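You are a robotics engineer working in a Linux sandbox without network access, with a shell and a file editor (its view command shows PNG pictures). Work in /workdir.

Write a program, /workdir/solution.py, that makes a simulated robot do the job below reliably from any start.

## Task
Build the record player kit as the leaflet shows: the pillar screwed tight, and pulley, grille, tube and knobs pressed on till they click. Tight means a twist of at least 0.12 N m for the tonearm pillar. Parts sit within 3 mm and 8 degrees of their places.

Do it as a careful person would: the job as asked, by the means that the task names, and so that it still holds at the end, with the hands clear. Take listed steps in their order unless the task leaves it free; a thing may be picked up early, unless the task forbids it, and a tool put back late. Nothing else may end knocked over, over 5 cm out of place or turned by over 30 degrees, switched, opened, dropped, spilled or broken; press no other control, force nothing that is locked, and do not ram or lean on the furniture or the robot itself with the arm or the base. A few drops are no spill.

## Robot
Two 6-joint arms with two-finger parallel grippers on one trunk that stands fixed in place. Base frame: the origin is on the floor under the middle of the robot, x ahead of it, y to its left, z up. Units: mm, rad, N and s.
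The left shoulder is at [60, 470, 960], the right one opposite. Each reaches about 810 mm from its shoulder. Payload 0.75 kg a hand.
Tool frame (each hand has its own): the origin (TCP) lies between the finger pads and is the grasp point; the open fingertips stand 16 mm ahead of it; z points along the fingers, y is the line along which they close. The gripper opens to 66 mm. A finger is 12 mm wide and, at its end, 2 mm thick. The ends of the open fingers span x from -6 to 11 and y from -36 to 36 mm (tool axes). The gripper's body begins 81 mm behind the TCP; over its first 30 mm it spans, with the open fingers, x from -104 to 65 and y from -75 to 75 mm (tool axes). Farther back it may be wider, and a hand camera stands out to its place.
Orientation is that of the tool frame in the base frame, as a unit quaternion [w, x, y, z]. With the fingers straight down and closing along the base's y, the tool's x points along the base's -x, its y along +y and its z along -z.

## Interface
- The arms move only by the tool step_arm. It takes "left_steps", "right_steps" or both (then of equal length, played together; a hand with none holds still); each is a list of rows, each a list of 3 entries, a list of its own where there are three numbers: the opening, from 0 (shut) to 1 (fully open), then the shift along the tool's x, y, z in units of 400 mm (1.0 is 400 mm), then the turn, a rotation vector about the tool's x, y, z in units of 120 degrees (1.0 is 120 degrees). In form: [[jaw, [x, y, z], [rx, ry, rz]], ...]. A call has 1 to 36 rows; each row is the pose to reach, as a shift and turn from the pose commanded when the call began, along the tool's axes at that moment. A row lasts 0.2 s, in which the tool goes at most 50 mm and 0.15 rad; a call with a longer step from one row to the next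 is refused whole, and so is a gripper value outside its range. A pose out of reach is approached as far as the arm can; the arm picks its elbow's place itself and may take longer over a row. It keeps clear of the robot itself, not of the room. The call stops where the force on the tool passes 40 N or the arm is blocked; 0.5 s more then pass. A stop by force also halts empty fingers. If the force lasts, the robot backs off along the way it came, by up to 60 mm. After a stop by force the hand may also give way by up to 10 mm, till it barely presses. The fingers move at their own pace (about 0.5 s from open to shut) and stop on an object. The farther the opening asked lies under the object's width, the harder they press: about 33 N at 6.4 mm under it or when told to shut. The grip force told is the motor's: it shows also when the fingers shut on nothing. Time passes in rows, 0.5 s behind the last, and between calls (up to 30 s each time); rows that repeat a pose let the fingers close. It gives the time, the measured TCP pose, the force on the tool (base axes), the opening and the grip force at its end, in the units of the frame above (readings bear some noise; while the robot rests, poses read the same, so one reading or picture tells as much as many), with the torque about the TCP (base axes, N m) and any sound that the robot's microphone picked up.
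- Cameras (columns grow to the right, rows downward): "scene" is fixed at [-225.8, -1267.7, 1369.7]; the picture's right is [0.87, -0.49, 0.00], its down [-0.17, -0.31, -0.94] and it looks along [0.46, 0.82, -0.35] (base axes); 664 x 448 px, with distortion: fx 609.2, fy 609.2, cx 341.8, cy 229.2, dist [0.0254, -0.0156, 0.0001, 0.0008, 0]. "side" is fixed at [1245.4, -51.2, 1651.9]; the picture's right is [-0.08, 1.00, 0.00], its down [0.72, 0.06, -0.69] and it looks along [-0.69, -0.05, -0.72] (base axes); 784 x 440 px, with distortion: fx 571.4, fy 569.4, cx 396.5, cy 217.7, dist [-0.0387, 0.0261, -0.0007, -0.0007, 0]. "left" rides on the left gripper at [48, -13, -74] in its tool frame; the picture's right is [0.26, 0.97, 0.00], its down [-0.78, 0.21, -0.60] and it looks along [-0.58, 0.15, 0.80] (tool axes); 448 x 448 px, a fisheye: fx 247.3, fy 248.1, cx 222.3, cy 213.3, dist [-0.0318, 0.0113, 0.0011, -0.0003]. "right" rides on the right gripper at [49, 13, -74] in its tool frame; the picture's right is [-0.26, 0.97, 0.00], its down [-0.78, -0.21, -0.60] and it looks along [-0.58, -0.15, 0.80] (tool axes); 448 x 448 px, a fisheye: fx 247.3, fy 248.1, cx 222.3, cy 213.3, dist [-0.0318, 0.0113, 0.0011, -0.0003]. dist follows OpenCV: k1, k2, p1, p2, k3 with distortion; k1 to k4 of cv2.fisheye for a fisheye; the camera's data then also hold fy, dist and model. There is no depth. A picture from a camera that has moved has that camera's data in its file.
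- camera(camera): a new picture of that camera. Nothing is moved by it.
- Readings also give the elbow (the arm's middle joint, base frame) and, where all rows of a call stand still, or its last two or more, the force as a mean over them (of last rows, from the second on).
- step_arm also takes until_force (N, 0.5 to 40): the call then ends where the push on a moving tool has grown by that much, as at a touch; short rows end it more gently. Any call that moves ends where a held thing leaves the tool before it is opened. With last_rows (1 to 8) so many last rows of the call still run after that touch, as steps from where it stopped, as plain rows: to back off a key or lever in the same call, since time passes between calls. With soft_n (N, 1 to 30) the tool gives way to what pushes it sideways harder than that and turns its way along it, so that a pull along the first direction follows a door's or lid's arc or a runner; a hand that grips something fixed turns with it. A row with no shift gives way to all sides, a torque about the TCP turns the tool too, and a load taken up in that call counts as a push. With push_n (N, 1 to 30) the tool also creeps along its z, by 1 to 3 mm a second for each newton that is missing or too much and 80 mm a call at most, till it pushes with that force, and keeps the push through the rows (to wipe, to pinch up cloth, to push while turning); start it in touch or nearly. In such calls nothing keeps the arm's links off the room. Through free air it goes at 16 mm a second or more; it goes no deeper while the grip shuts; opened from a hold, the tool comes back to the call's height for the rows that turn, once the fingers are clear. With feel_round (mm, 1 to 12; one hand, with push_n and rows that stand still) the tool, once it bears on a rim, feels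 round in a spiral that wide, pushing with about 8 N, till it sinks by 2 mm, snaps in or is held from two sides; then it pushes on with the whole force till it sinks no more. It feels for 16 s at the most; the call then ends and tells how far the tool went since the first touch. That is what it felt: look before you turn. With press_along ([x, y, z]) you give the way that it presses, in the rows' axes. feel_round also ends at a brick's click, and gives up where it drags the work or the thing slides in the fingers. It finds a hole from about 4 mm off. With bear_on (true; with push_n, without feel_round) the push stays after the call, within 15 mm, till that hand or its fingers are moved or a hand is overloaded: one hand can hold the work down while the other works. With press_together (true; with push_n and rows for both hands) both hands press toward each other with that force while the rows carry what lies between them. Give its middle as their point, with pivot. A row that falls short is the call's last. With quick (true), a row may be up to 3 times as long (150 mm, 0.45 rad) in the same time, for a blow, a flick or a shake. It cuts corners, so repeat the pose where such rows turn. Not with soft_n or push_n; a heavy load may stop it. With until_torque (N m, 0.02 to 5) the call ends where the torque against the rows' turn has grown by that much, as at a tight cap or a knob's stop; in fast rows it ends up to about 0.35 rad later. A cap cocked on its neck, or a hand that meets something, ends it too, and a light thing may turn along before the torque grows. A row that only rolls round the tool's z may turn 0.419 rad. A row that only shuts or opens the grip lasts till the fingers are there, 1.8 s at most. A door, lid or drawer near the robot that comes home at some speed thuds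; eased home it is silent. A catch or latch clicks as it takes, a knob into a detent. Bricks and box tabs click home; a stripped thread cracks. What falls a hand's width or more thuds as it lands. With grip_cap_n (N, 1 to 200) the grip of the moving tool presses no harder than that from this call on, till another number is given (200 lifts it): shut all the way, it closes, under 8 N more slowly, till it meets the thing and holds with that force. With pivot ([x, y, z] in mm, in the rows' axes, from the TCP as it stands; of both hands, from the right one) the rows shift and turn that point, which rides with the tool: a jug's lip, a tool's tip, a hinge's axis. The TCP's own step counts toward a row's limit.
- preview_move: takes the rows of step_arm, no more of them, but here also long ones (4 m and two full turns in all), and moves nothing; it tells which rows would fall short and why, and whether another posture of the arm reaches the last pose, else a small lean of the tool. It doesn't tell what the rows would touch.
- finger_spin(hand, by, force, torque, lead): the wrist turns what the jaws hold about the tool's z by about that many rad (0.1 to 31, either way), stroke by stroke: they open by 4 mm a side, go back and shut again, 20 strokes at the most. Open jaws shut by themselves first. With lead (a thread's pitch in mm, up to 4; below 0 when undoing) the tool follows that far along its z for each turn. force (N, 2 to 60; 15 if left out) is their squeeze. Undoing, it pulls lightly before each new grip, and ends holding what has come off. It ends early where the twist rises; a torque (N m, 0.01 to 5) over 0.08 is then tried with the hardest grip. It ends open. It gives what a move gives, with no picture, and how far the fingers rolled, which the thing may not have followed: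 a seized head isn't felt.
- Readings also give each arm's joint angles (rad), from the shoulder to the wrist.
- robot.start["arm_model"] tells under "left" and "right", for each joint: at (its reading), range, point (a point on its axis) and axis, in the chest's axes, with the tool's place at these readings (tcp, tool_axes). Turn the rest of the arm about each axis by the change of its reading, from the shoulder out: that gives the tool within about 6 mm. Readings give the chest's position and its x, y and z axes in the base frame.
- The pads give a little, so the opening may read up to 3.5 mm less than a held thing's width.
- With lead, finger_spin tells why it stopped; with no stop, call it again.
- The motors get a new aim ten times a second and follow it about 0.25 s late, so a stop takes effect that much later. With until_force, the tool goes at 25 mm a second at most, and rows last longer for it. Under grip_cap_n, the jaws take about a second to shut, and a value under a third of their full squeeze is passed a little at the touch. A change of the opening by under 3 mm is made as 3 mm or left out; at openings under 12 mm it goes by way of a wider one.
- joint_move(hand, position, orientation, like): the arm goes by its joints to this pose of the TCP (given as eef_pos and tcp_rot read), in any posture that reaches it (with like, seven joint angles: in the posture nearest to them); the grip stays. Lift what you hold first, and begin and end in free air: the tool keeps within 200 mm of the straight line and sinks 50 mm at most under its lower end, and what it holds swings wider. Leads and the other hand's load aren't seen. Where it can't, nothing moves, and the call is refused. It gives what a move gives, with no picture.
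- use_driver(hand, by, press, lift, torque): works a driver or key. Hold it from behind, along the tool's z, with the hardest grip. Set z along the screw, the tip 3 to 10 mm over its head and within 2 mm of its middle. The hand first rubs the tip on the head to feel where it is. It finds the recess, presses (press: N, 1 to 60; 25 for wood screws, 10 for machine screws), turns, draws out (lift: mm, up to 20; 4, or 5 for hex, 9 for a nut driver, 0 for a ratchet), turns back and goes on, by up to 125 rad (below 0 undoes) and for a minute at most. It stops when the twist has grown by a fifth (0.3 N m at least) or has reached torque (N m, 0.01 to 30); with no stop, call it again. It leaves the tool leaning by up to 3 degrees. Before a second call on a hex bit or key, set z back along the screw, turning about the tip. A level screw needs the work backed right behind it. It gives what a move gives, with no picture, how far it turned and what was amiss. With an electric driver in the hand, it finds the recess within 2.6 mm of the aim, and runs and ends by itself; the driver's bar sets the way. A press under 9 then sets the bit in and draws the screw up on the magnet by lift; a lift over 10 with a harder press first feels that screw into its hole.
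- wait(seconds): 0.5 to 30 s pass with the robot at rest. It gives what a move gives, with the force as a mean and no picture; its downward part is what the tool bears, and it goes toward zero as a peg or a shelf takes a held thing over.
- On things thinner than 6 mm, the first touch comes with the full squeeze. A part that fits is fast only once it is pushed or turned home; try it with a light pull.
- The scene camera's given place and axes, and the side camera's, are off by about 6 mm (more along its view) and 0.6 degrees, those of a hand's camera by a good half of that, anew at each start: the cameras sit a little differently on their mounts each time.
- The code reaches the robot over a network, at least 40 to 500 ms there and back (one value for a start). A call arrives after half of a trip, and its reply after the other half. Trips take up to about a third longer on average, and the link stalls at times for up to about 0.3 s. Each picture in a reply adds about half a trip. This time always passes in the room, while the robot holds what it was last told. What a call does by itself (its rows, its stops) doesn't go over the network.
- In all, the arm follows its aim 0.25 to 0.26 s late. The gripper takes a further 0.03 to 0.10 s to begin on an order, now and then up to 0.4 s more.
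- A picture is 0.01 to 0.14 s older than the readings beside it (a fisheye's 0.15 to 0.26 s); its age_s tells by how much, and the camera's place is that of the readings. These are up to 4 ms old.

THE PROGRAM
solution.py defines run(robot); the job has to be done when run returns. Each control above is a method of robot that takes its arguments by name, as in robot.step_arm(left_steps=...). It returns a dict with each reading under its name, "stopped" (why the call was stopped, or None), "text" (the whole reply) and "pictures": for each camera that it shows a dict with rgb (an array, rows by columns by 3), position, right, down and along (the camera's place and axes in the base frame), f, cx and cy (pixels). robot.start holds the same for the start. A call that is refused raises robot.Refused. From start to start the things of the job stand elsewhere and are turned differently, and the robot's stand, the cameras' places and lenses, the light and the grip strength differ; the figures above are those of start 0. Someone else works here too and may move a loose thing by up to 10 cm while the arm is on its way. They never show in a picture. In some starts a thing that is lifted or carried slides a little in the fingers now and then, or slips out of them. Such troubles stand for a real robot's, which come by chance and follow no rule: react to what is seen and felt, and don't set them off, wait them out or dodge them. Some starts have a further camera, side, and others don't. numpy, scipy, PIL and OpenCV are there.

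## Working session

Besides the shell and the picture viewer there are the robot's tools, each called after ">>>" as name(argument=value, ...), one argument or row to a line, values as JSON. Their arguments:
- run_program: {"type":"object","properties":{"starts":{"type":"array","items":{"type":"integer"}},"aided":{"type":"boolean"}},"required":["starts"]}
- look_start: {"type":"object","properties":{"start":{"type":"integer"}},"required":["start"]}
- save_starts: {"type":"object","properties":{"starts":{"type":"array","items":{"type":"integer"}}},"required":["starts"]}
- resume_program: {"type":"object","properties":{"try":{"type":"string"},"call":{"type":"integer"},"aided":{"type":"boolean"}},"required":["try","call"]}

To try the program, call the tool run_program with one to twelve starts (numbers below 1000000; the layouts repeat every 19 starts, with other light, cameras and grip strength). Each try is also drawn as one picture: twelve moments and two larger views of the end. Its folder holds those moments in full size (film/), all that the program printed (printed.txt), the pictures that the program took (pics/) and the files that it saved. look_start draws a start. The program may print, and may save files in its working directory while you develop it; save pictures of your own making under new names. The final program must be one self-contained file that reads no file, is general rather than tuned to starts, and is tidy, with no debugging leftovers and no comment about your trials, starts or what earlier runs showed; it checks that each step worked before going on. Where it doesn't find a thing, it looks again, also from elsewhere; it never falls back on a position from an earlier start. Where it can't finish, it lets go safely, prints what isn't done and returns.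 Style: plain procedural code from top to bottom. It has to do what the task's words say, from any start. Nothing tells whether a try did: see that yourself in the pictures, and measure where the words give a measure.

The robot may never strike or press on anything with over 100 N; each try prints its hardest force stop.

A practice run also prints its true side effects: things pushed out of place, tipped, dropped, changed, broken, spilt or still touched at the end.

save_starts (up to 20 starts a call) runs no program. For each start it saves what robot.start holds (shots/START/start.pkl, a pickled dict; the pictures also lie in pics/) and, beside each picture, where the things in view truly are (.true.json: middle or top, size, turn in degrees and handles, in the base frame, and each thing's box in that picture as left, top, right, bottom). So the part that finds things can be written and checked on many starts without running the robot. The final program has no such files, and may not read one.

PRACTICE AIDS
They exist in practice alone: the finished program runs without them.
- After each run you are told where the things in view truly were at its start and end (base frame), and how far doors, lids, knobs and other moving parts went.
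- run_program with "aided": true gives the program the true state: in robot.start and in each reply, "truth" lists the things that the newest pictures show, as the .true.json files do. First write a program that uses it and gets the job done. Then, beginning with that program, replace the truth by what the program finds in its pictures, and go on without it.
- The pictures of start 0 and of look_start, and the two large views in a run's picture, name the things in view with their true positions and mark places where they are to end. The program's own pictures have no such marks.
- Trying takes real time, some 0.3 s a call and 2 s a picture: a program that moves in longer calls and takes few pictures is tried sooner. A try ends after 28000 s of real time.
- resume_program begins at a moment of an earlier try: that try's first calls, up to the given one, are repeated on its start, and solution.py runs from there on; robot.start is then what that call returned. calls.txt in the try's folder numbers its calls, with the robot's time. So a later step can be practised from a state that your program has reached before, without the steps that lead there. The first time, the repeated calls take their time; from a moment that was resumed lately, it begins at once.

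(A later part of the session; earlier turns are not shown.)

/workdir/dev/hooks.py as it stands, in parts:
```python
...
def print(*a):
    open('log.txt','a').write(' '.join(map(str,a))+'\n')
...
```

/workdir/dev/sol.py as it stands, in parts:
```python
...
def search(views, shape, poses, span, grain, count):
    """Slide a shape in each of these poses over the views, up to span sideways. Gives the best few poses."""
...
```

View /workdir/v/a.png

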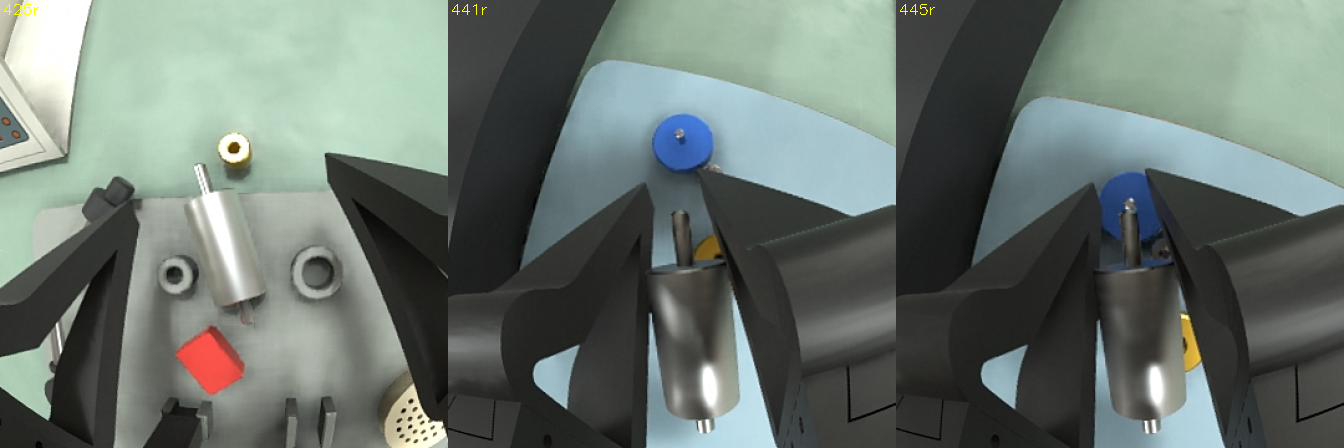

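```bash
cd /workdir && cat src/30_vision.py; sed -n '/^def play/,/^def /p' src/10_arm.py; cat dev/rp.py; cat dev/hooks.py | head -150
```

```text
# ---------------------------------------------------------------- pictures

TABLE_COLOUR = np.array([0.502, 0.57, 0.545], np.float32)
FIELD = np.stack(np.meshgrid(np.arange(200, 800, 4.0), np.arange(-600, 680, 4.0), [TABLE + 14], indexing="ij"), -1)[:, :, 0]


def lens(view, local):
    """The pixels of points that are given in the camera's frame."""
    radial = length(local[..., :2]) + 1e-9
    angle = np.arctan2(radial, local[..., 2])
    scale = angle * np.polyval(view["bend"], angle ** 2) / radial
    return (local[..., :2] * scale[..., None] * view["focal"] + view["centre"]).astype(np.float32)


def project(view, points, pose=HERE):
    return lens(view, transform(inverse(view["pose"]) @ pose, points))


def sample(image, pixels, mode=cv2.INTER_LINEAR):
    if not pixels.size:
        return np.zeros(pixels.shape[:-1] + image.shape[2:], image.dtype)
    values = cv2.remap(image, pixels.reshape(len(pixels), -1, 2).astype(np.float32), None, mode)
    return values.reshape(pixels.shape[:-1] + image.shape[2:])


def make_view(arm, picture):
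    """A hand camera's picture with its pose, the pixels that the hand leaves free, and colours balanced on the table.
    What is burnt out stays white."""
    tool = make_pose((camera_pose(picture) @ inverse(arm["given_mount"]))[:3, :3], arm["read"][:3, 3])
    view = {"hand": arm["hand"], "joints": solve_joints(inverse(arm["shoulder"]) @ tool), "width": arm["width"],
            "focal": np.array([picture["f"], picture["fy"]]), "centre": np.array([picture["cx"], picture["cy"]]),
            "bend": np.r_[picture["dist"][::-1], 1.0]}
    place_view(arm, view)
    rgb = picture["rgb"].astype(np.float32)
    pixels = project(view, FIELD[::3, ::3])
    colours = sample(cv2.blur(rgb, (5, 5)), pixels)
    gains = TABLE_COLOUR / (colours[(sample(view["free"], pixels) > 0) & (colours.max(-1) < 250)] + 1)
    if "tint" not in arm:
        greenness = np.minimum(gains[:, 0], gains[:, 2]) / gains[:, 1]
        arm["tint"] = np.median((gains / gains[:, 1:2])[greenness > np.median(greenness)], 0)
    table = np.abs(gains / gains[:, 1:2] - arm["tint"]).max(1) < 0.04
    if table.sum() > 50:
        arm["gain"] = np.percentile(gains[table, 1], 40)
    burnt = np.maximum(rgb - 240, 0) / 15
    view["rgb"] = np.float32(arm["gain"] * (rgb * arm["tint"] + burnt * (280 * arm["tint"].max() - 255 * arm["tint"])))
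    return view


def place_view(arm, view):
    """Give a view the pose and the finger mask that follow from its arm's calibration."""
    view["tool"] = tool_at(arm, view["joints"])
    view["pose"] = view["tool"] @ arm["mount"]
    free = np.zeros((448, 448), np.uint8)
    cv2.circle(free, tuple(int(v) for v in view["centre"]), 247, 1, -1)
    free[385:] = 0
    for finger in project(view, finger_sections(np.linspace(15.5, -75, 13), view["width"]), view["tool"]):
        for ends in zip(finger, finger[1:]):
            cv2.fillConvexPoly(free, cv2.convexHull(np.vstack(ends).round().astype(np.int32)), 0)
    view["free"] = cv2.erode(free, np.ones((5, 5)), borderValue=0)


def likeness(colours, finish, glare=1.0):
    """How well colours suit a finish, from 0 to 1."""
    if not colours.size:
        return np.zeros(colours.shape[:-1])
    hsv = cv2.cvtColor(np.maximum(colours, 0).reshape(1, -1, 3), cv2.COLOR_RGB2HSV).reshape(colours.shape)
    hue, saturation, value = np.moveaxis(hsv, -1, 0)
    saturation = saturation * np.minimum(value / 0.3, 1)
    own_hue, spread, pale, vivid, dim, bright, credit = np.moveaxis(LOOKS[finish], -1, 0)
    toward, aside = saturation * np.cos(np.radians(hue - own_hue)), saturation * np.sin(np.radians(hue - own_hue))
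    misses = ((np.abs(aside) - 0.025) / (0.03 + np.radians(spread) * np.abs(toward)) - 0.5,
              np.maximum((pale - toward) / (0.04 + 0.4 * np.abs(pale)), (toward - vivid) / (0.04 + 0.4 * vivid)),
              np.maximum(dim - value, value - bright) / 0.1)
    white = np.clip((colours.min(-1) - 0.56) / 0.06, 0, 1)
    return np.maximum(np.prod([np.clip(1 - miss, 0, 1) for miss in misses], 0), glare * credit * white)


def hidden(solids, eye, points):
    """Which points lie behind one of the solids."""
    frames = inverse(solids["frame"])
    start = transform(frames, points + 1.5 * unit(eye - points))
    ray = transform(frames, np.atleast_2d(eye)) - start + 1e-9
    half = solids["half"][:, None] - 0.25
    enter = np.maximum(((-np.sign(ray) * half - start) / ray).max(-1), 0)
    leave = np.minimum(((np.sign(ray) * half - start) / ray).min(-1), 1)
    nearest = np.clip(-dot(start[..., :2], ray[..., :2]) / dot(ray[..., :2], ray[..., :2]), enter, leave)
    return ((enter < leave) & (gaps_within(solids, start + nearest[..., None] * ray) < -0.2)).any(0)


def facing(table, eye):
    """Which samples of a shape face the eye (one or an array of eyes), and which lie on its silhouette."""
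    sight = eye[..., None, :] - table["point"]
    if table.dtype == SKIN:
        front = dot(unit(sight), table["out"]) > 0.3
        return front, front
    one, other = dot(sight, table["face"]) > 0, dot(sight, table["other face"]) > 0
    return (one != other) | (one & other & table["sharp"]), one != other


def in_sight(view, shape, kind, pose, blockers):
    """The edge or skin samples that a view shows, whether they lie on the silhouette, and their pixels."""
    eye = transform(inverse(pose), view["pose"][:3, 3])
    front, contour = facing(shape[kind], eye)
    table, contour = shape[kind][front], contour[front]
    pixels = project(view, table["point"], pose)
    seen = sample(view["free"], pixels, cv2.INTER_NEAREST) > 0
    solids = opaque(np.concatenate([shape["solids"], placed(blockers, inverse(pose))]))
    seen[seen] = ~hidden(solids, eye, table["point"][seen])
    return table[seen], contour[seen], pixels[seen], eye


# ---------------------------------------------------------------- fitting shapes to pictures

def edge_clues(view, shape, pose, blockers, reach, swell=0.0):
    """For each edge sample in sight: how a twist or a swelling of the shape moves it across itself (pixels),
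    its worth, and the offsets and strengths of the picture's edges within reach of it."""
    edges, contour, pixels, eye = in_sight(view, shape, "edges", pose, blockers)
    across = unit(np.cross(edges["point"] - eye, edges["along"]))
    across *= np.sign(dot(across, edges["out"]))[:, None]
    along = unit(project(view, edges["point"] + 0.3 * edges["along"], pose) - pixels)
    normal = along[:, ::-1] * [1, -1]
    gain = dot(project(view, edges["point"] + 0.3 * across, pose) - pixels, normal) / 0.3
    normal *= np.sign(gain)[:, None]
    steps = np.arange(-reach - 2.5, reach + 2.6, 0.5)
    lines = pixels[:, None] + (steps + swell * np.abs(gain)[:, None])[..., None] * normal[:, None]
    one, other = (sample(view["rgb"], lines + side * along[:, None], cv2.INTER_CUBIC) for side in (-0.75, 0.75))
    colours = (one + other) / 2
    light = np.where((edges["finish"] == METAL)[:, None, None], colours, colours ** 2)
    slope = length(light[:, 5:-3] - light[:, 3:-5] + light[:, 6:-2] - light[:, 2:-6])
    contrast = np.maximum(length(colours[:, 7:-1] - colours[:, 1:-7]) - length(one - other)[:, 4:-4], 0)
    contrast /= 0.05 + 0.15 * colours[:, 4:-4].max(-1)
    like = likeness(colours, edges["finish"][:, None])
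    inside = like[:, :-8]
    suits = np.where(contour[:, None], 0.2 + 0.35 * inside + 0.45 * np.clip(inside - like[:, 8:], 0, 1), 0.6)
    free = sample(view["free"], lines, cv2.INTER_NEAREST)[:, 4:-4]
    before, peak, after = slope[:, :-2], slope[:, 1:-1], slope[:, 2:]
    strength = (peak >= before) * (peak > after) * (suits * free * contrast ** 2 / (1 + contrast ** 2))[:, 1:-1]
    offsets = steps[5:-5] + 0.25 * np.clip((after - before) / np.maximum(2 * peak - before - after, 1e-6), -1, 1)
    jut = dot(across, edges["out"])
    offsets += (np.abs(gain) * edges["bevel"] * np.where(contour, jut - 1, 0.3 * jut))[:, None]
    moves = np.c_[np.cross(edges["point"], across), across, np.ones(len(edges))] * np.abs(gain)[:, None]
    return moves, np.where(contour, 1.0, 0.4), offsets, strength


def stiffness(turns, shifts):
    """The information in a pose that is known to so many rad and mm."""
    return np.diag(np.r_[np.ones(3) * turns, np.ones(3) * shifts] ** -2.0)


def refine(views, shape, pose, trust, blockers=NO_SOLIDS, reaches=(5, 3, 2, 1.5), slack=0.001):
    """Draw a shape onto the edges in the views, which may show it fatter or leaner by some slack.
    Gives its pose and the information that they hold on it."""
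    start, swell, trust = pose, 0.0, block_diag(trust, slack ** -2)
    for reach in reaches:
        moves, worth, offsets, strength = map(np.concatenate, zip(*[edge_clues(view, shape, pose, blockers, reach, swell) for view in views]))
        rows, change, strayed = np.arange(len(moves)), np.zeros(7), np.r_[to_twist(inverse(start) @ pose), swell]
        for spread in reach * np.array([0.7, 0.6, 0.5, 0.4, 0.35]):
            pull = strength / (1 + ((offsets - (moves @ change)[:, None]) / spread) ** 2) ** 1.5
            best = pull.argmax(1)
            weighted = moves.T * (worth * pull[rows, best] / spread ** 2)
            information = weighted @ moves
            change = np.linalg.solve(information + trust, weighted @ offsets[rows, best] - trust @ strayed)
        pose, swell = pose @ from_twist(change), swell + change[6]
    return pose, information[:6, :6]


def agreement(views, shape, pose, blockers=NO_SOLIDS):
    """How well the views bear out a shape at a pose by its edges and colours, from 0 to 1."""
    found, sought, alike, tried = 0.0, 5.0, 0.0, 1.0
    for view in views:
        _, worth, offsets, strength = edge_clues(view, shape, pose, blockers, 2)
        found += worth @ (strength * np.exp(-0.5 * offsets ** 2)).max(1)
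        sought += worth.sum()
        skin, _, pixels, _ = in_sight(view, shape, "skin", pose, blockers)
        alike += likeness(sample(view["rgb"], pixels), skin["finish"]).sum()
        tried += len(skin)
    return found / sought * alike / tried


def floor_maps(view, centre, count, grain, finishes):
    """A view laid onto a level grid: its edges in eight directions and its likeness to some finishes.
    Each map is zero where the view tells nothing."""
    steps = np.arange(-2 * count, 2 * count + 1) * grain / 2
    pixels = project(view, centre + np.stack(np.broadcast_arrays(steps[:, None], steps, 0), -1))
    colours = cv2.GaussianBlur(sample(view["rgb"], pixels), (3, 3), 0.6)
    by_x, by_y = np.gradient(colours, axis=(0, 1))
    cosine, sine = dot(by_x, by_x) - dot(by_y, by_y), 2 * dot(by_x, by_y)
    size = np.hypot(cosine, sine) + 0.04 ** 2
    maps = [cv2.dilate(np.maximum(cosine * c + sine * s, 0) ** 2 / size ** 2, np.ones((3, 3)))[::2, ::2] - 0.25
            for c, s, _ in level(np.arange(8) * np.pi / 4).tolist()]
    maps += [likeness(colours[::2, ::2], finish) - 0.6 for finish in finishes]
    return np.array(maps, np.float32) * sample(view["free"], pixels[::2, ::2], cv2.INTER_NEAREST)


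def search(views, shape, poses, span, grain, count):
    """Slide a shape in each of these poses over the views, up to span sideways. Gives the best few poses."""
    centre = transform(poses, shape["hull"].mean(0)).mean(0)
    slide = int(span / grain)
    extent = slide + int(1.6 * length(shape["hull"] - shape["hull"].mean(0)).max() / grain) + 4
    finishes = np.unique(shape["skin"]["finish"])
    scores = np.zeros((len(poses), 2 * slide + 1, 2 * slide + 1))
    for view in views:
        maps = floor_maps(view, centre, extent, grain, finishes)
        windows = np.lib.stride_tricks.sliding_window_view(maps, scores.shape[1:], (1, 2))
        eye = view["pose"][:3, 3]
        eyes = transform(inverse(poses), eye)
        for table in (shape["edges"], shape["skin"]):
            which, index = np.nonzero(facing(table, eyes)[1])
            seen = ~hidden(opaque(shape["solids"]), eyes[which], table["point"][index])
            which, shown = which[seen], table[index[seen]]
            rays = dot(poses[which, :3, :3], shown["point"][:, None]) + poses[which, :3, 3] - eye
            spots = (eye - centre + rays * (centre[2] - eye[2]) / rays[:, 2:])[:, :2]
            cells = np.clip(np.round(spots / grain).astype(int) + extent - slide, 0, 2 * (extent - slide))
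            if table.dtype == EDGE:
                across = np.cross(rays, dot(poses[which, :3, :3], shown["along"][:, None]))
                layers = np.round(heading(across) * 8 / np.pi).astype(int) % 8
            else:
                layers = 8 + np.searchsorted(finishes, shown["finish"])
            for rows in np.split(np.arange(len(which)), np.flatnonzero(np.diff(which)) + 1):
                scores[which[rows[:1]]] += windows[layers[rows], cells[rows, 0], cells[rows, 1]].sum(0) / (len(rows) + 1)
    scores = scores.reshape(len(poses), -1)
    x, y = np.array(np.divmod(scores.argmax(1), 2 * slide + 1)) - slide
    best = []
    for pose in (shift(x * grain, y * grain, 0) @ poses)[np.argsort(-scores.max(1))]:
        if len(best) < count and all(np.sum(pose[:3, :3] * other[:3, :3]) < 2.75 for other in best):
            best.append(pose)
    return best
def play(cell, hand, aims, **options):
    """Aim an arm's joints row by row. Tells whether all rows ran in full. The true aim drifts a little
    from the reckoned one with each call, and by an unknown way when a call is cut short."""
    arm = cell[hand]
    steps = short_steps(arm["aim"], np.clip(aims, JOINT_LOW - 0.2, JOINT_HIGH + [0.2, 0.01, 0.2, 0.2, 0.08, 0.2]))
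    for chunk in np.array_split(steps, -(-len(steps) // 36)):
        moves = to_twist(inverse(arm_frames(arm["aim"])[-1]) @ arm_frames(chunk)[-1])
        rows = [[float(np.clip(arm["jaw"] / JAW_OPEN, 0, 1)), (move[3:] / 400).tolist(), (move[:3] / np.radians(120)).tolist()]
                for move in moves.round(8)]
        note_readings(cell, cell["robot"].step_arm(**{hand + "_steps": rows}, **options))
        stopped = bool(cell["reply"]["stopped"] or options)
        cut_short = stopped or "out of reach" in cell["reply"]["text"]
        arm["aim"] = arm["joints"] + sag(arm, arm["joints"]) * (not stopped) if cut_short else chunk[-1]
        arm["drift"] += np.inf if cut_short else 1
        check_hold(cell, hand)
        if cut_short:
            return False
    return True


def check_hold(cell, hand):
# replay helpers: survey views of a run with the calibration at call n
from dv import *
from sv import get
import hooks
from t3 import truth_of
def replay(run,n,first=0):
    v,c,T=get(run,n);F=glob.glob(f'/workdir/runs/{run.replace("_","_start")}/v*.pkl');N=lambda f:int(f.split('/v')[-1][:-4])
    V=[dict(hooks.unpack_view(f),n=N(f)) for f in sorted(F,key=N) if first<=N(f)<=int(n)]
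    for v in V: place_view(c[v['hand']],v)
    return c,V,list(T.values())
if __name__=='__main__':
  ims=[]
  for a in sys.argv[1:]:
    run,n,name,*first=a.split(':');c,V,T=replay(run,n,int(first[0]) if first else 0);c['poses'].pop(name,0);t=truth_of(T,name);tc=np.array(t['centre']);print(a,tc,t['tilt'],len(V))
    for pl,h in itertools.islice(likely_places(c,name,V),6):
        s,p=find_at(c,name,V,pl);print('  %s heat %.2f score %.2f'%(pl,h,s),p is not None and (middle(name,p)-tc).round(),p is not None and np.degrees(np.arccos(p[2,2])).round())
    s,p=find_at(c,name,V,tc*[1,1,0]+754*UP);print('  at truth %.2f'%s,(middle(name,p)-tc).round(),np.degrees(np.arccos(p[2,2])).round())
    B=best_views(V,tc,radius_of(name),4,obstacles(c));print('  agree',[round(agreement([v],shape_of(name),p,obstacles(c)),2) for v in B])
    ims+=[crop(v,shape_of(name),p,230,str(v['n']),radius_of(name)+18,i>0) for i,v in enumerate(B[:1]+B+B)][:5]
  grid(ims,5,'/workdir/v/a.png')
import pickle,numpy as np,time,os,glob,json
np.set_printoptions(precision=1,suppress=True,linewidth=220)
def print(*a):
    open('log.txt','a').write(' '.join(map(str,a))+'\n')
def pv(v):
    m=float(v['rgb'].max());return dict(v,rgb=(v['rgb']*(255/m)+.5).astype(np.uint8),scale=m/255)
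def pack(cell,views=True):
    c={k:v for k,v in cell.items() if k not in('robot',)};c['reply']={'clock':cell['reply'].get('clock')}
    c['views']=[v.get('file') or pv(v) for v in cell['views']] if views else []
    for h in('left','right'):
        c[h]=dict(c[h])
        if 'open view' in c[h]: c[h]['open view']={k:v for k,v in c[h]['open view'].items() if k!='rgb'}
    return c
def unpack_view(v):
    if isinstance(v,str): v=dict(pickle.load(open(v,'rb'))['view'],file=v)
    v['rgb']=v['rgb'].astype(np.float32)*np.float32(v['scale']);return v
def load(f):
    c=pickle.load(open(f,'rb'));c['views']=[unpack_view(v) for v in c['views']];return c
IDX='/workdir/dev/index.txt'
def key(c): return [*c['left']['read'][:3,3],*c['right']['read'][:3,3]]
S={'n':0,'truth':{},'t0':time.time()}
def checkpoint(cell,label):
    f=os.path.abspath('ck%d.pkl'%S['arm_n']);pickle.dump(pack(cell),open(f,'wb'))
    open(IDX,'a').write(json.dumps([f,S['arm_n'],key(cell)])+'\n');print('== %s: call %d, clock %.0f, cpu %.0f, real %.0f'%(label,S['arm_n'],cell['reply']['clock'],time.process_time(),time.time()-S['t0']))
def resume(robot,G):
    st=robot.start
    if st['clock']<1: return None
    k=np.r_[st['left_eef_pos'],st['right_eef_pos']];I=[json.loads(l) for l in open(IDX)];I=[i for i in I if os.path.exists(i[0])][::-1]
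    f,n,kk=min(I,key=lambda i:round(np.abs(k-i[2]).sum(),1));print('resume',f,n,np.abs(k-kk).max().round(1));S['n']=S['arm_n']=n
    cell=load(f);cell['robot']=robot;cell.setdefault('fitted',{});cell.setdefault('at work',None);cell.setdefault('failed',[]);cell.setdefault('amiss',{});cell.setdefault('fast',{n:True for n in cell['fitted']})
    if '/dev/cell' in f: cell['poses']=pickle.load(open(f.replace('/cell','/found'),'rb'))
    for h in('left','right'): cell[h].setdefault('drift',9)
    for v in cell['views']: G['place_view'](cell[v['hand']],v)
    G['note_readings'](cell,st);return cell
def wrap(robot,G):
    for m in('step_arm','joint_move','camera','finger_spin','wait','preview_move','use_driver'):
        def mk(m,f):
            def g(**k):
                S['n']+=1;D=S.get('drop');fake=False
                if D and m=='step_arm' and D[0]+'_steps' in k and len(k[D[0]+'_steps'])>3 and k[D[0]+'_steps'][0][0]==0:
                    rows=k[D[0]+'_steps']
                    if D[1]<len(rows):
                        rows=(rows+[rows[-1]]*3)[:D[1]+3];k[D[0]+'_steps']=[[min(1,(D[2]+9)/66) if i>=D[1] else 0,*w[1:]] for i,w in enumerate(rows)];fake=True;S['drop']=None
                    else: D[1]-=len(rows)
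                r=f(**k)
                if fake:
                    S['n']+=1;r=f(**{D[0]+'_steps':[[0,[0,0,0],[0,0,0]]]*2});r['stopped']='INJECTED: the held thing left the tool'
                if m not in('camera','preview_move'): S['arm_n']=S['n']
                if m=='camera': S['truth']={**S['truth'],**{t['name']:t for t in r.get('truth',[])}}
                extra={a:b for a,b in r.items() if a not in('text','clock','pictures','truth') and not a.startswith(('left','right','chest','stops so')) and b}
                if extra or m=='finger_spin' or 'push_n' in k: print('  #%d'%S['n'],' | '.join(l for l in r['text'].split('\n') if not l.startswith(('left','right','chest','clock','stops so'))).replace('; the commanded pose is now the measured one','').replace('it sank and bears again, or is held from two sides','SANK').replace('tool went since the first touch','went').replace('stopped in row','row'))
                return r
            return g
        setattr(robot,m,mk(m,getattr(robot,m)))
    look=G['look']
    def look2(cell,hand):
        v=look(cell,hand);f=os.path.abspath('v%d.pkl'%S['n']);c=pack(cell,False);c.pop('sightings');c.pop('truth',0)
        pickle.dump({'view':pv(v),'cell':c,'truth':S['truth']},open(f,'wb'));v['file']=f;return v
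    G['look']=look2
def spy(G,name,fmt):
    f=G[name]
    def g(*a,**k):
        r=f(*a,**k);s=fmt(r,*a,**k)
        if s: print('  #%d %s %s'%(S['n'],name,s))
        return r
    G[name]=g
TN={'speaker':'small speaker','tonearm':'tonearm','motor':'small motor','tube':'amplifier tube'}
def truth_of(T,n):
    r=[t for t in T if (t['name']==TN[n] if n in TN else n.split()[0] in t['name'])];return r[-1] if r and 'knob' not in n else None
def true_miss(G,n):
    T=list(S['truth'].values());t,p=truth_of(T,n),truth_of(T,'plinth')
    if t and p: return 'TRUE %s tilt %s'%(G['transform'](G['inverse'](G['on_table'](*p['centre'][:2],np.radians(p['yaw']))),np.array(t['centre'])),t.get('tilt'))
def true_off(G,c,n):
    T=list(S['truth'].values());t,p=truth_of(T,n),truth_of(T,'plinth')
    if n not in c['poses']: return 'NOT FOUND true %s'%(t and [t['centre'],t.get('tilt')])
    m=G['middle'](n,c['poses'][n]);tilt=np.degrees(np.arccos(c['poses'][n][2,2].clip(-1,1)))
    return 'at %s t%.0f'%(m.round(),tilt)+(' true off %s t%s'%((t['centre']-m).round(),t.get('tilt')) if t else '')
def spies(G):
    G['print']=print
    tw=lambda p:G['to_twist'](p)*[57.3,57.3,57.3,1,1,1];tr=G['transform'];inv=G['inverse']
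    ag=G['agreement'];A=[]
    def ag2(*a,**k):
        r=ag(*a,**k);A.append(r);del A[:-12];return r
    G['agreement']=ag2
    spy(G,'grasp',lambda r,c,h,g,*a:'seen %.2f miss %s width %s'%(A[-1] if A else 0,tr(inv(g)@c[h]['tool'],G['PINCH'])-G['PINCH'],c[h]['width']))
    spy(G,'plan_pick',lambda r,c,n:'%s %s w%d/%d pitch %.0f lean %.0f cost %.1f %s'%(n,r['hand'],r['width'],r['span'],np.degrees(np.arccos(-r['hold'][2,2].clip(-1,1))),np.degrees(np.arccos(-r['tool'][2,2].clip(-1,1))),r['cost'],true_off(G,c,n)))
    spy(G,'plan_put',lambda r,c,h,s:'%s lean %.0f'%('seat' if r[1] else 'stop %s'%r[0][:2,3].round(),np.degrees(np.arccos(-(r[0]@inv(c[h]['held pose']))[2,2].clip(-1,1)))))
    spy(G,'plan_slide',lambda r,c,s:'%s %s -> %s (goal %s)'%(r[0]+' web %s lean %.0f'%(r[1][:2,3].round(),np.degrees(np.arccos(-r[1][2,2].clip(-1,1)))),r[3][0,:2,3],r[3][-1,:2,3],s[-1,:2,3]))
    spy(G,'locate_plinth',lambda r,c,h:'%s yaw %.1f'%(c['poses']['plinth'][:2,3],np.degrees(G['heading'](c['poses']['plinth'][:3,0]))))
    spy(G,'candidates',lambda r,c,n,v:'%s %s'%(n,[round(float(x[0]),2) for x in r[:3]]) if not r or r[0][0]<.3 else '');spy(G,'rake',lambda r,c,n:n)
    spy(G,'examine',lambda r,c,n,*a:'%s %.2f'%(n,r[0])+(' ends %.2f %.2f'%tuple(A[-2:]) if n in('hub','pillar') else ''))
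    spy(G,'spot',lambda r,c,n,v,l:n+' '+true_off(G,c,n))
    spy(G,'put_aside',lambda r,*a:'ok')
    spy(G,'inspect',lambda r,c,n:'%s %.2f at %s err %s %s'%(n,max(A[-len(np.arange(0,G['KIT'][n]['depth']+3,4)):]),G['middle'](n,c['fitted'][n]),np.array(G['seat_error'](c,n))*[1,1,57.3],true_miss(G,n)) if n in c['fitted'] else '%s NOT SEEN %s'%(n,true_miss(G,n)))
    spy(G,'track_plinth',lambda r,*a:'NONE' if r is None else '')
    f=G['sight_held']
    def sh(c,v,*k,**kk):
        a=c[v['hand']];p=a["held pose"];f(c,v,*k,**kk);print('  #%d held %.2f moved %s w %s tilt %.0f/%s'%(S['n'],ag([v],G['shape_of'](a['held']),v['tool']@a['held pose']),tw(G['shift'](*-G['PINCH'])@a['held pose']@inv(p)@G['shift'](*G['PINCH']))[[1,3,5]],a['width'],np.degrees(np.arccos(min(1,(a['tool']@a['held pose'])[2,2]))),(truth_of(S['truth'].values(),a['held']) or {}).get('tilt')))
    G['sight_held']=sh
    li=G['lead_in'];st=G['steer'];eo=G['ease_off']
    def li2(c,h,goal,axis):
        S['goal']=goal;S['k']=0
        try: return li(c,h,goal,axis)
        finally: S['goal']=None
    def st2(c,h,goal,point,axis,*a):
        r=st(c,h,goal,point,axis,*a)
        if S.get('goal') is not None:
            print(('entry','left')[S['k']],tr(c[h]['tool'],point)-S['goal'][:3,3]+(1-S['k'])*G['KIT'][c[h]['held']]['depth']*axis,c['reply'][h+'_ft_force']);S['k']=1
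        return r
    def eo2(c):
        for h in('left','right'):
            if c[h]['push'].any() and not c[h]['parked']: print('pressed',-c[h]['push'][2],h[0],tr(inv(c['poses'].get(c['at work'],np.eye(4)))@c[h]['tool'],G['FINGERTIP']),c['reply'][h+'_ft_force'])
        eo(c)
    G['lead_in'],G['steer'],G['ease_off']=li2,st2,eo2
    spy(G,'screw_tight',lambda r,c,n:'tight %s'%c['fast'][n]);spy(G,'nudge',lambda r,c,n,w:'%s %s'%(n,w))
    eh=G['empty_hands']
    def eh2(c):
        eh(c)
        if S.get('ck')!=S['arm_n'] and not c['views']: S['ck']=S['arm_n'];checkpoint(c,next((s for s in G['STEPS'] if s not in c['done']),'end'))
        if open('/workdir/dev/until').read().strip() in c['done'] or os.path.exists('STOP') or os.path.exists('/workdir/dev/STOP'): G['PATIENCE']=0;raise G['Setback']('dev stop')
    G['empty_hands']=eh2
    gr=G['grasp'];rng=np.random.default_rng()
    def gr2(c,h,tool,name,*a):
        gr(c,h,tool,name,*a)
        if name not in c['poses'] and rng.random()<float(open('/workdir/dev/pdrop').read())/(1+S.get(name,0)): S['drop']=[h,int(rng.integers(2,17)),c[h]['width']];S[name]=S.get(name,0)+2
    G['grasp']=gr2
    ch=G['check_hold']
    def ch2(c,h):
        try: ch(c,h)
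        except G['Setback']:
            print('  #%d HOLD w %s grip %s force %s at %s stopped %s'%(S['n'],c[h]['width'],c[h]['grip'],c['reply'][h+'_grip_force'],c[h]['tool'][:3,3],c['reply']['stopped']));raise
    G['check_hold']=ch2
    pl=G['play']
    def play(c,h,aims,**k):
        a=c[h];a0,j0=a['aim'],a['joints'];r=pl(c,h,aims,**k)
        open('trace.txt','a').write('#%d %s n%d daim %s dq %s lead %s F %s w %s\n'%(S['n'],h[0],len(aims),(a['aim']-a0)*1e3,(a['joints']-j0)*1e3,(a['aim']-a['joints']-G['sag'](a,a['joints']))*1e3,c['reply'][h+'_ft_force'],a['width']))
        R=c['reply'];open('raw.txt','a').write(json.dumps([S['n'],h,a['held'],list(a['aim']),list(a['joints']),R[h+'_joint angles'],R[h+'_ft_force'],R[h+'_torque'],list(a['push'])])+'\n')
        return r
    G['play']=play
```

```bash
cd /workdir && cat dev/dv.py | head -60; cat dev/t44.py; cat dev/meas.py; ls runs | tail -60 | tr '\n' ' '; sed -n '/^def check_hold/,/^def /p' src/10_arm.py; grep -n "^PINCH\|^FINGERTIP\|^JAW_OPEN" src/*.py
```

```text
import sys,pickle,time,glob
sys.path.insert(0,'/workdir/dev')
from sol import *
import sol
from cam import grid
np.set_printoptions(precision=2,suppress=True,linewidth=200)
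def bgr(v): return np.clip(v['rgb'][...,::-1]*300,0,255).astype(np.uint8)
def draw(v,items,scale=1.5,mask=True):
    im=bgr(v)
    if mask: im[cv2.morphologyEx(v['free'],cv2.MORPH_GRADIENT,np.ones((2,2)))>0]=(255,0,255)
    im=cv2.resize(im,None,fx=scale,fy=scale,interpolation=cv2.INTER_CUBIC)
    for shape,pose in items:
        e,c,px,_=in_sight(v,shape,'edges',pose,NO_SOLIDS)
        for p,k in zip((px+.5)*scale-.5,c): cv2.circle(im,(int(p[0]*8),int(p[1]*8)),6,(0,0,255) if k else (0,200,0),-1,cv2.LINE_AA,3)
    return im
def crop(v,shape,pose,n=240,text='',half=None,dots=True):
    H=transform(pose,shape['hull']);P=(H.max(0)+H.min(0))/2;half=half or length(H-P).max()+6
    eye=v['pose'][:3,3];z=unit(P-eye);x=unit(np.cross(v['pose'][:3,1],z));y=np.cross(z,x)
    b,a=(np.mgrid[0:n,0:n]-(n-1)/2)*2*half/n
    m=project(v,P+a[...,None]*x+b[...,None]*y);im=cv2.remap(bgr(v),m,None,cv2.INTER_CUBIC)
    if dots:
        e,c,px,_=in_sight(v,shape,'edges',pose,NO_SOLIDS);q=transform(pose,e['point'])-eye
        uv=np.c_[q@x,q@y]/(q@z)[:,None]*length(P-eye)*n/2/half+(n-1)/2
        for p,k in zip(uv,c): cv2.circle(im,(int(p[0]*8),int(p[1]*8)),7,(255,0,255) if k else (0,200,0),-1,cv2.LINE_AA,3)
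    cv2.putText(im,text,(2,11),0,.4,(0,0,0),3);cv2.putText(im,text,(2,11),0,.4,(255,255,255),1)
    return im
from dv import *
import hooks,re,sol
from sv import get
for d in sorted(glob.glob('../runs/057_*')+glob.glob('../runs/050_*')+glob.glob('../runs/052_*')):
  run=d.split('/')[-1].replace('start','');L=open(d+'/log.txt').read()
  for m in re.finditer(r'plan_pick platter.*\n.*\n  #(\d+) held',L):
    v,c,T=get(run,m[1]);hand=v['hand'];arm=c[hand];sight_held(c,v,np.inf)
    try: pose,f=plan_put(c,hand,[])
    except Setback: continue
    seat=seat_of(c,'platter');tool=seat@shift(0,0,52)@inverse(seat)@pose@inverse(arm['held pose']);spot=seat[:3,3]
    trial=dict(arm['open view'],joints=arm['joints'],width=arm['width'],rgb=v['rgb']);place_view(arm,trial);held=held_solids(arm);out=[]
    for spin in (0,.7,-.7):
        t0=tool@turn("z",spin)
        tools=offset(t0,(np.arange(0,250,12)[:,None,None]*level(np.arange(16)*np.pi/8)).reshape(-1,3))
        a=within_limits(joints_for(arm,tools));b=clearance(obstacles(c),tools,carried_points(arm),12)>10
        def iv(s):
            p=transform(trial['tool']@inverse(s),ring_round(spot,14));return sample(trial['free'],project(trial,p)).all() and not hidden(held,trial['pose'][:3,3],p).any()
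        w=np.array([iv(s) for s in tools]);out.append('%d/%d/%d/%d'%(w.sum(),(w&a).sum(),(w&b).sum(),(w&a&b).sum()))
    print(run,m[1],'view/reach/clear/all',out)
import numpy as np,sys
N=dict(plinth=(0,0,772),bush=(-55,0,777),motor=(-105,-36,781),idler=(-92,-17.3,798),hub=(-55,0,800),platter=(-55,0,812),adapter=(-55,0,822),rest=(55,-28,802),tonearm=(55,9,832),cw=(55,89,832),cart=(55,-74,833),speaker=(112,72,778),pulley=(-105,-36,797),pillar=(55,62,804),grille=(112,72,788),tube=(112,5,804))
Q=np.array(list(N.values()),float);q=Q[:,0]+1j*Q[:,1];fix=[i for i,n in enumerate(N) if n in('plinth','bush','motor','pillar','speaker','tube')]
for l in sys.stdin:
    s,*v=l.split();P=np.array(v,float).reshape(-1,3);p=P[:,0]+1j*P[:,1]
    r=((p[fix]-p[fix].mean())*np.conj(q[fix]-q[fix].mean())).sum();r/=abs(r)
    e=(p-p[fix].mean())/r+q[fix].mean()-q;E=np.hypot(abs(e),P[:,2]-Q[:,2]);o=np.argsort(-E)[:3]
    print(s,'; '.join('%s %.1f (%.1f %.1f %.0f)'%(list(N)[i],E[i],e[i].real,e[i].imag,P[i,2]-Q[i,2]) for i in o))
050_start11408 050_start11412 050_start11414 050_start11417 050_start11418 052_start13301 052_start13302 052_start13304 052_start13305 052_start13309 052_start13310 052_start13311 052_start13313 052_start13315 052_start13316 053_start15200 053_start15203 053_start15204 053_start15206 053_start15207 053_start15208 053_start15209 053_start15212 053_start15214 053_start15216 053_start15217 053_start15218 055_start17106 055_start17113 055_start17117 056_start17117 057_start19000 057_start19001 057_start19002 057_start19005 057_start19006 057_start19010 057_start19011 057_start19013 057_start19015 057_start19017 058_start20903 058_start20904 058_start20906 058_start20907 058_start20908 058_start20909 058_start20912 058_start20913 058_start20914 058_start20916 058_start20917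 058_start20918 059_start20900 059_start20901 059_start20902 059_start20905 059_start20910 059_start20911 059_start20915 def check_hold(cell, hand):
    """Make sure that the fingers still stand as far apart as the part in them is wide."""
    arm = cell[hand]
    if arm["held"]:
        cell["last seen"][arm["held"]] = arm["tool"][:3, 3]
        if not -4.5 < arm["width"] - arm["grip"] < 3 or "left the tool" in str(cell["reply"]["stopped"]):
            raise Setback(f"the {arm['held']} is not held as it should be")


def aims_along(arm, path, afresh=False):
src/10_arm.py:110:PINCH = np.array([2.5, 0.0, 10.0])                                    # the middle of the fingertips in the tool's frame
src/10_arm.py:111:FINGERTIP = np.array([3.4, 0.0, 15.9])                                # and their very end
src/10_arm.py:166:JAW_OPEN = 66.0
src/60_planning.py:5:PINCH_DEPTHS = {7: 0, 11.5: 0.15, 14: 0.7, 15.5: 2}     # tool z at which a part may be pinched, and how poor that is
```

```bash
cd /workdir && python - <<'E'
import glob,re,collections,numpy as np
D=collections.defaultdict(list)
for f in sorted(glob.glob('runs/0[45]*/log.txt')):
    name=None
    for l in open(f):
        m=re.search(r'plan_pick (knob \d|\w+) (left|right) w(\d+)',l)
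        if m: name=m.group(1);w=int(m.group(3));k=0
        m=re.search(r'#(\d+) held ([\d.]+) .* w ([\d.]+) tilt',l)
        if m and name: D[name].append((float(m.group(2)),f.split('/')[1],m.group(1),round(float(m.group(3))-w,1),k));k+=1
for n,v in D.items():
    s=np.array([x[0] for x in v]);print(n,len(s),np.percentile(s,[0,1,5,25,50]).round(2),sorted(v)[:4])
E
```

```text
motor 69 [0.07 0.07 0.2  0.25 0.29] [(0.07, '050_start11417', '254', -1.7, 0), (0.07, '057_start19017', '281', -1.7, 0), (0.17, '057_start19000', '294', -1.2, 1), (0.19, '057_start19000', '290', -1.2, 0)]
bush 71 [0.09 0.09 0.12 0.21 0.31] [(0.09, '050_start11408', '328', -1.3, 0), (0.09, '050_start11408', '332', -1.3, 1), (0.1, '052_start13315', '291', -1.3, 0), (0.12, '050_start11407', '410', -1.4, 0)]
pulley 77 [0.05 0.06 0.22 0.29 0.38] [(0.05, '052_start13310', '416', -1.0, 0), (0.06, '052_start13310', '420', -1.0, 1), (0.13, '052_start13309', '409', -1.4, 1), (0.17, '052_start13309', '405', -1.4, 0)]
idler 62 [0.32 0.33 0.37 0.52 0.56] [(0.32, '057_start19011', '482', -1.0, 1), (0.33, '052_start13311', '484', -1.4, 1), (0.35, '052_start13305', '698', -1.3, 1), (0.37, '057_start19000', '520', -1.2, 1)]
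hub 64 [0.02 0.15 0.27 0.32 0.35] [(0.02, '055_start17113', '689', -44.1, 0), (0.23, '052_start13309', '532', -1.4, 0), (0.25, '057_start19006', '716', -1.1, 0), (0.27, '052_start13304', '711', -1.5, 0)]
platter 99 [0.49 0.49 0.56 0.63 0.65] [(0.49, '050_start11418', '770', 1.0, 1), (0.49, '052_start13302', '621', 1.0, 1), (0.51, '052_start13309', '583', 1.5, 1), (0.52, '052_start13304', '764', 0.9, 1)]
adapter 63 [0.05 0.06 0.29 0.38 0.47] [(0.05, '050_start11408', '641', -1.1, 0), (0.06, '050_start11408', '645', -1.1, 1), (0.28, '050_start11403', '663', -1.2, 1), (0.29, '050_start11412', '605', -1.3, 0)]
rest 62 [0.18 0.23 0.3  0.37 0.4 ] [(0.18, '052_start13304', '863', -1.1, 0), (0.26, '052_start13304', '867', -1.3, 1), (0.29, '050_start11400', '988', -1.2, 0), (0.3, '057_start19005', '865', -1.1, 0)]
pillar 75 [0.08 0.09 0.11 0.15 0.18] [(0.08, '057_start19010', '707', -1.6, 0), (0.09, '057_start19002', '753', -1.7, 0), (0.1, '055_start17113', '1351', -1.8, 0), (0.11, '052_start13305', '1036', -1.8, 1)]
tonearm 67 [0.16 0.16 0.24 0.3  0.36] [(0.16, '055_start17113', '1517', -1.2, 0), (0.16, '055_start17113', '1521', -1.2, 1), (0.23, '050_start11406', '1138', -1.4, 0), (0.24, '050_start11418', '1088', -1.5, 0)]
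counterweight 66 [0.18 0.19 0.23 0.29 0.34] [(0.18, '055_start17117', '1184', -1.2, 1), (0.2, '050_start11406', '1191', -1.0, 1), (0.2, '057_start19017', '997', -1.2, 1), (0.22, '050_start11412', '1021', -1.4, 0)]
cartridge 78 [0.03 0.13 0.22 0.38 0.46] [(0.03, '050_start11417', '1240', 3.4, 0), (0.16, '052_start13313', '1024', 0.5, 0), (0.17, '052_start13302', '1201', -1.0, 1), (0.18, '052_start13302', '1197', -1.0, 0)]
tube 84 [0.07 0.1  0.15 0.19 0.22] [(0.07, '052_start13313', '1206', -1.8, 0), (0.11, '052_start13302', '1326', -1.8, 1), (0.13, '050_start11406', '1430', -1.5, 1), (0.15, '050_start11418', '1333', -1.3, 0)]
speaker 68 [0.16 0.19 0.24 0.48 0.54] [(0.16, '055_start17113', '2030', -1.9, 0), (0.2, '050_start11400', '1581', -1.5, 0), (0.22, '052_start13313', '1282', -1.9, 0), (0.24, '057_start19000', '1298', -1.4, 0)]
grille 61 [0.31 0.33 0.35 0.5  0.57] [(0.31, '052_start13302', '1453', -1.4, 1), (0.34, '052_start13302', '1449', -1.4, 0), (0.35, '050_start11406', '1544', -1.0, 0), (0.35, '050_start11418', '1529', -1.2, 0)]
knob 1 63 [0.31 0.32 0.33 0.45 0.51] [(0.31, '057_start19000', '1445', -0.2, 0), (0.32, '050_start11400', '1730', 0.0, 0), (0.32, '057_start19000', '1449', -0.2, 1), (0.32, '057_start19002', '1429', 0.1, 1)]
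knob 2 67 [0.14 0.17 0.19 0.25 0.41] [(0.14, '050_start11408', '1509', -0.3, 1), (0.18, '050_start11408', '1505', -0.3, 0), (0.18, '050_start11412', '1668', -0.4, 1), (0.19, '050_start11417', '1852', -0.2, 0)]
```

```bash
cd /workdir && grep -n -A8 "plan_pick pulley" runs/057_start19005/log.txt | cut -c1-200 | head -30; grep "== pulley" runs/057_start19005/log.txt; cat dev/sv.py | head -20; cat ed.py; cat dev/lint.py
```

```text
75:  #484 plan_pick pulley right w14/14 pitch 30 lean 30 cost 6.6 at [ 711. -247.  747.] t0 true off [ 8. 11. -0.] t0
76-Setback: the fingers missed the pulley
77-== pulley: call 500, clock 695, cpu 113, real 956
78-  #504 locate_plinth [291.1  40.5] yaw -91.9
79-== pulley: call 503, clock 700, cpu 113, real 961
80-  #514 candidates pulley [0.21]
81-  #527 examine pulley 0.28
82-  #527 spot pulley at [ 712. -246.  748.] t2 true off [ 7. 10. -1.] t0
83-  #527 candidates pillar [0.18, 0.18, 0.18]
--
89:  #570 plan_pick pulley right w14/14 pitch 38 lean 36 cost 3.7 at [ 712. -246.  748.] t2 true off [ 7. 10. -1.] t0
90-  #585 grasp seen 0.06 miss [ 3.1  1.2 -0.4] width 12.6
91-  #586 plan_put seat lean 38
92-  #592 held 0.40 moved [ 0.1 -1.7 -0.1] w 12.6 tilt 0/2
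93-  #596 held 0.40 moved [ 0.  -0.2  0.5] w 12.6 tilt 0/1
94-entry [ 0.6 -0.5 -6.6] [-2.4, -3.4, 1.9]
95-left [1.  1.6 1.6] [1.2, -1.5, 7.8]
96-== pulley: call 611, clock 828, cpu 130, real 1137
97-  #622 inspect pulley 0.29 at [-105.1  -35.9   17.2] err [0.2 0.2 1. ] TRUE [-105.4  -34.8   18. ] tilt 0
== pulley: call 500, clock 695, cpu 113, real 956
== pulley: call 503, clock 700, cpu 113, real 961
== pulley: call 569, clock 772, cpu 127, real 1051
== pulley: call 611, clock 828, cpu 130, real 1137
== pulley: call 621, clock 843, cpu 130, real 1155
== pulley: call 640, clock 867, cpu 131, real 1186
== pulley: call 649, clock 880, cpu 131, real 1201
# sv.py run call[r] ... : show logged views with overlays (r: raw); -z zoom on the pinch
from dv import *
import hooks
def get(run,n):
    "the last logged view at or before call n"
    F=glob.glob(f'/workdir/runs/{run}*/v*.pkl' if '_' not in run else f'/workdir/runs/{run.replace("_","_start")}/v*.pkl');N=lambda f:int(f.split('/v')[-1][:-4])
    d=pickle.load(open(max([f for f in F if N(f)<=int(n)],key=N),'rb'));return hooks.unpack_view(d['view']),d['cell'],d['truth']
if __name__=='__main__':
    ims=[];A=[a for a in sys.argv[1:] if a[0]!='-'];run=A[0];z='-z' in sys.argv
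    for a in A[1:]:
        if '_' in a: run=a;continue
        v,c,T=get(run,a.rstrip('r'));arm=c[v['hand']]
        items=[(shape_of(n),p) for n,p in c['poses'].items() if n not in('robot','leaflet') and length(p[:3,3]-v['pose'][:3,3])<350]
        if arm['held']: items.append((shape_of(arm['held']),v['tool']@arm['held pose']))
        im=draw(v,[] if a.endswith('r') else items,2.2 if z else 1,False);im=im[150:550,290:690].copy() if z else im[:385].copy()
        cv2.putText(im,a,(3,14),0,.5,(0,255,255),1);ims.append(im)
    grid(ims,min(4,len(ims)),'/workdir/v/a.png')
def rep(f,a,b,n=1):
    f='/workdir/src/'+f if not f.startswith('/') else f
    import glob;f=glob.glob(f+'*')[0]
    s=open(f).read();assert s.count(a)>=1,('missing',a[:60]);assert n==0 or s.count(a)==n,('many',s.count(a),a[:60]);open(f,'w').write(s.replace(a,b))
def fn(name,new):
    """replace top-level def by name in any src file"""
    import glob,re
    for f in sorted(glob.glob('/workdir/src/*.py')):
        s=open(f).read();m=re.search(r'^def '+name+r'\(.*?(?=\n\n\n|\Z)',s,re.S|re.M)
        if m:
            t=s[:m.start()]+new.strip('\n')+s[m.end():] if new.strip() else s[:m.start()-3]+s[m.end():]
            open(f,'w').write(t.rstrip('\n')+'\n');return
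    raise KeyError(name)
import ast,builtins,symtable
src=open('/workdir/dev/sol.py').read();t=symtable.symtable(src,'s','exec');G={s.get_name() for s in t.get_symbols() if s.is_assigned() or s.is_imported() or s.is_namespace()}
used=set()
def walk(t):
    for s in t.get_symbols():
        if s.is_global() and s.is_referenced():
            used.add(s.get_name())
            if s.get_name() not in G and not hasattr(builtins,s.get_name()): print('undefined',s.get_name(),'in',t.get_name())
    for c in t.get_children(): walk(c)
walk(t)
if G-used-{'run'}: print('unused',G-used-{'run'})
```

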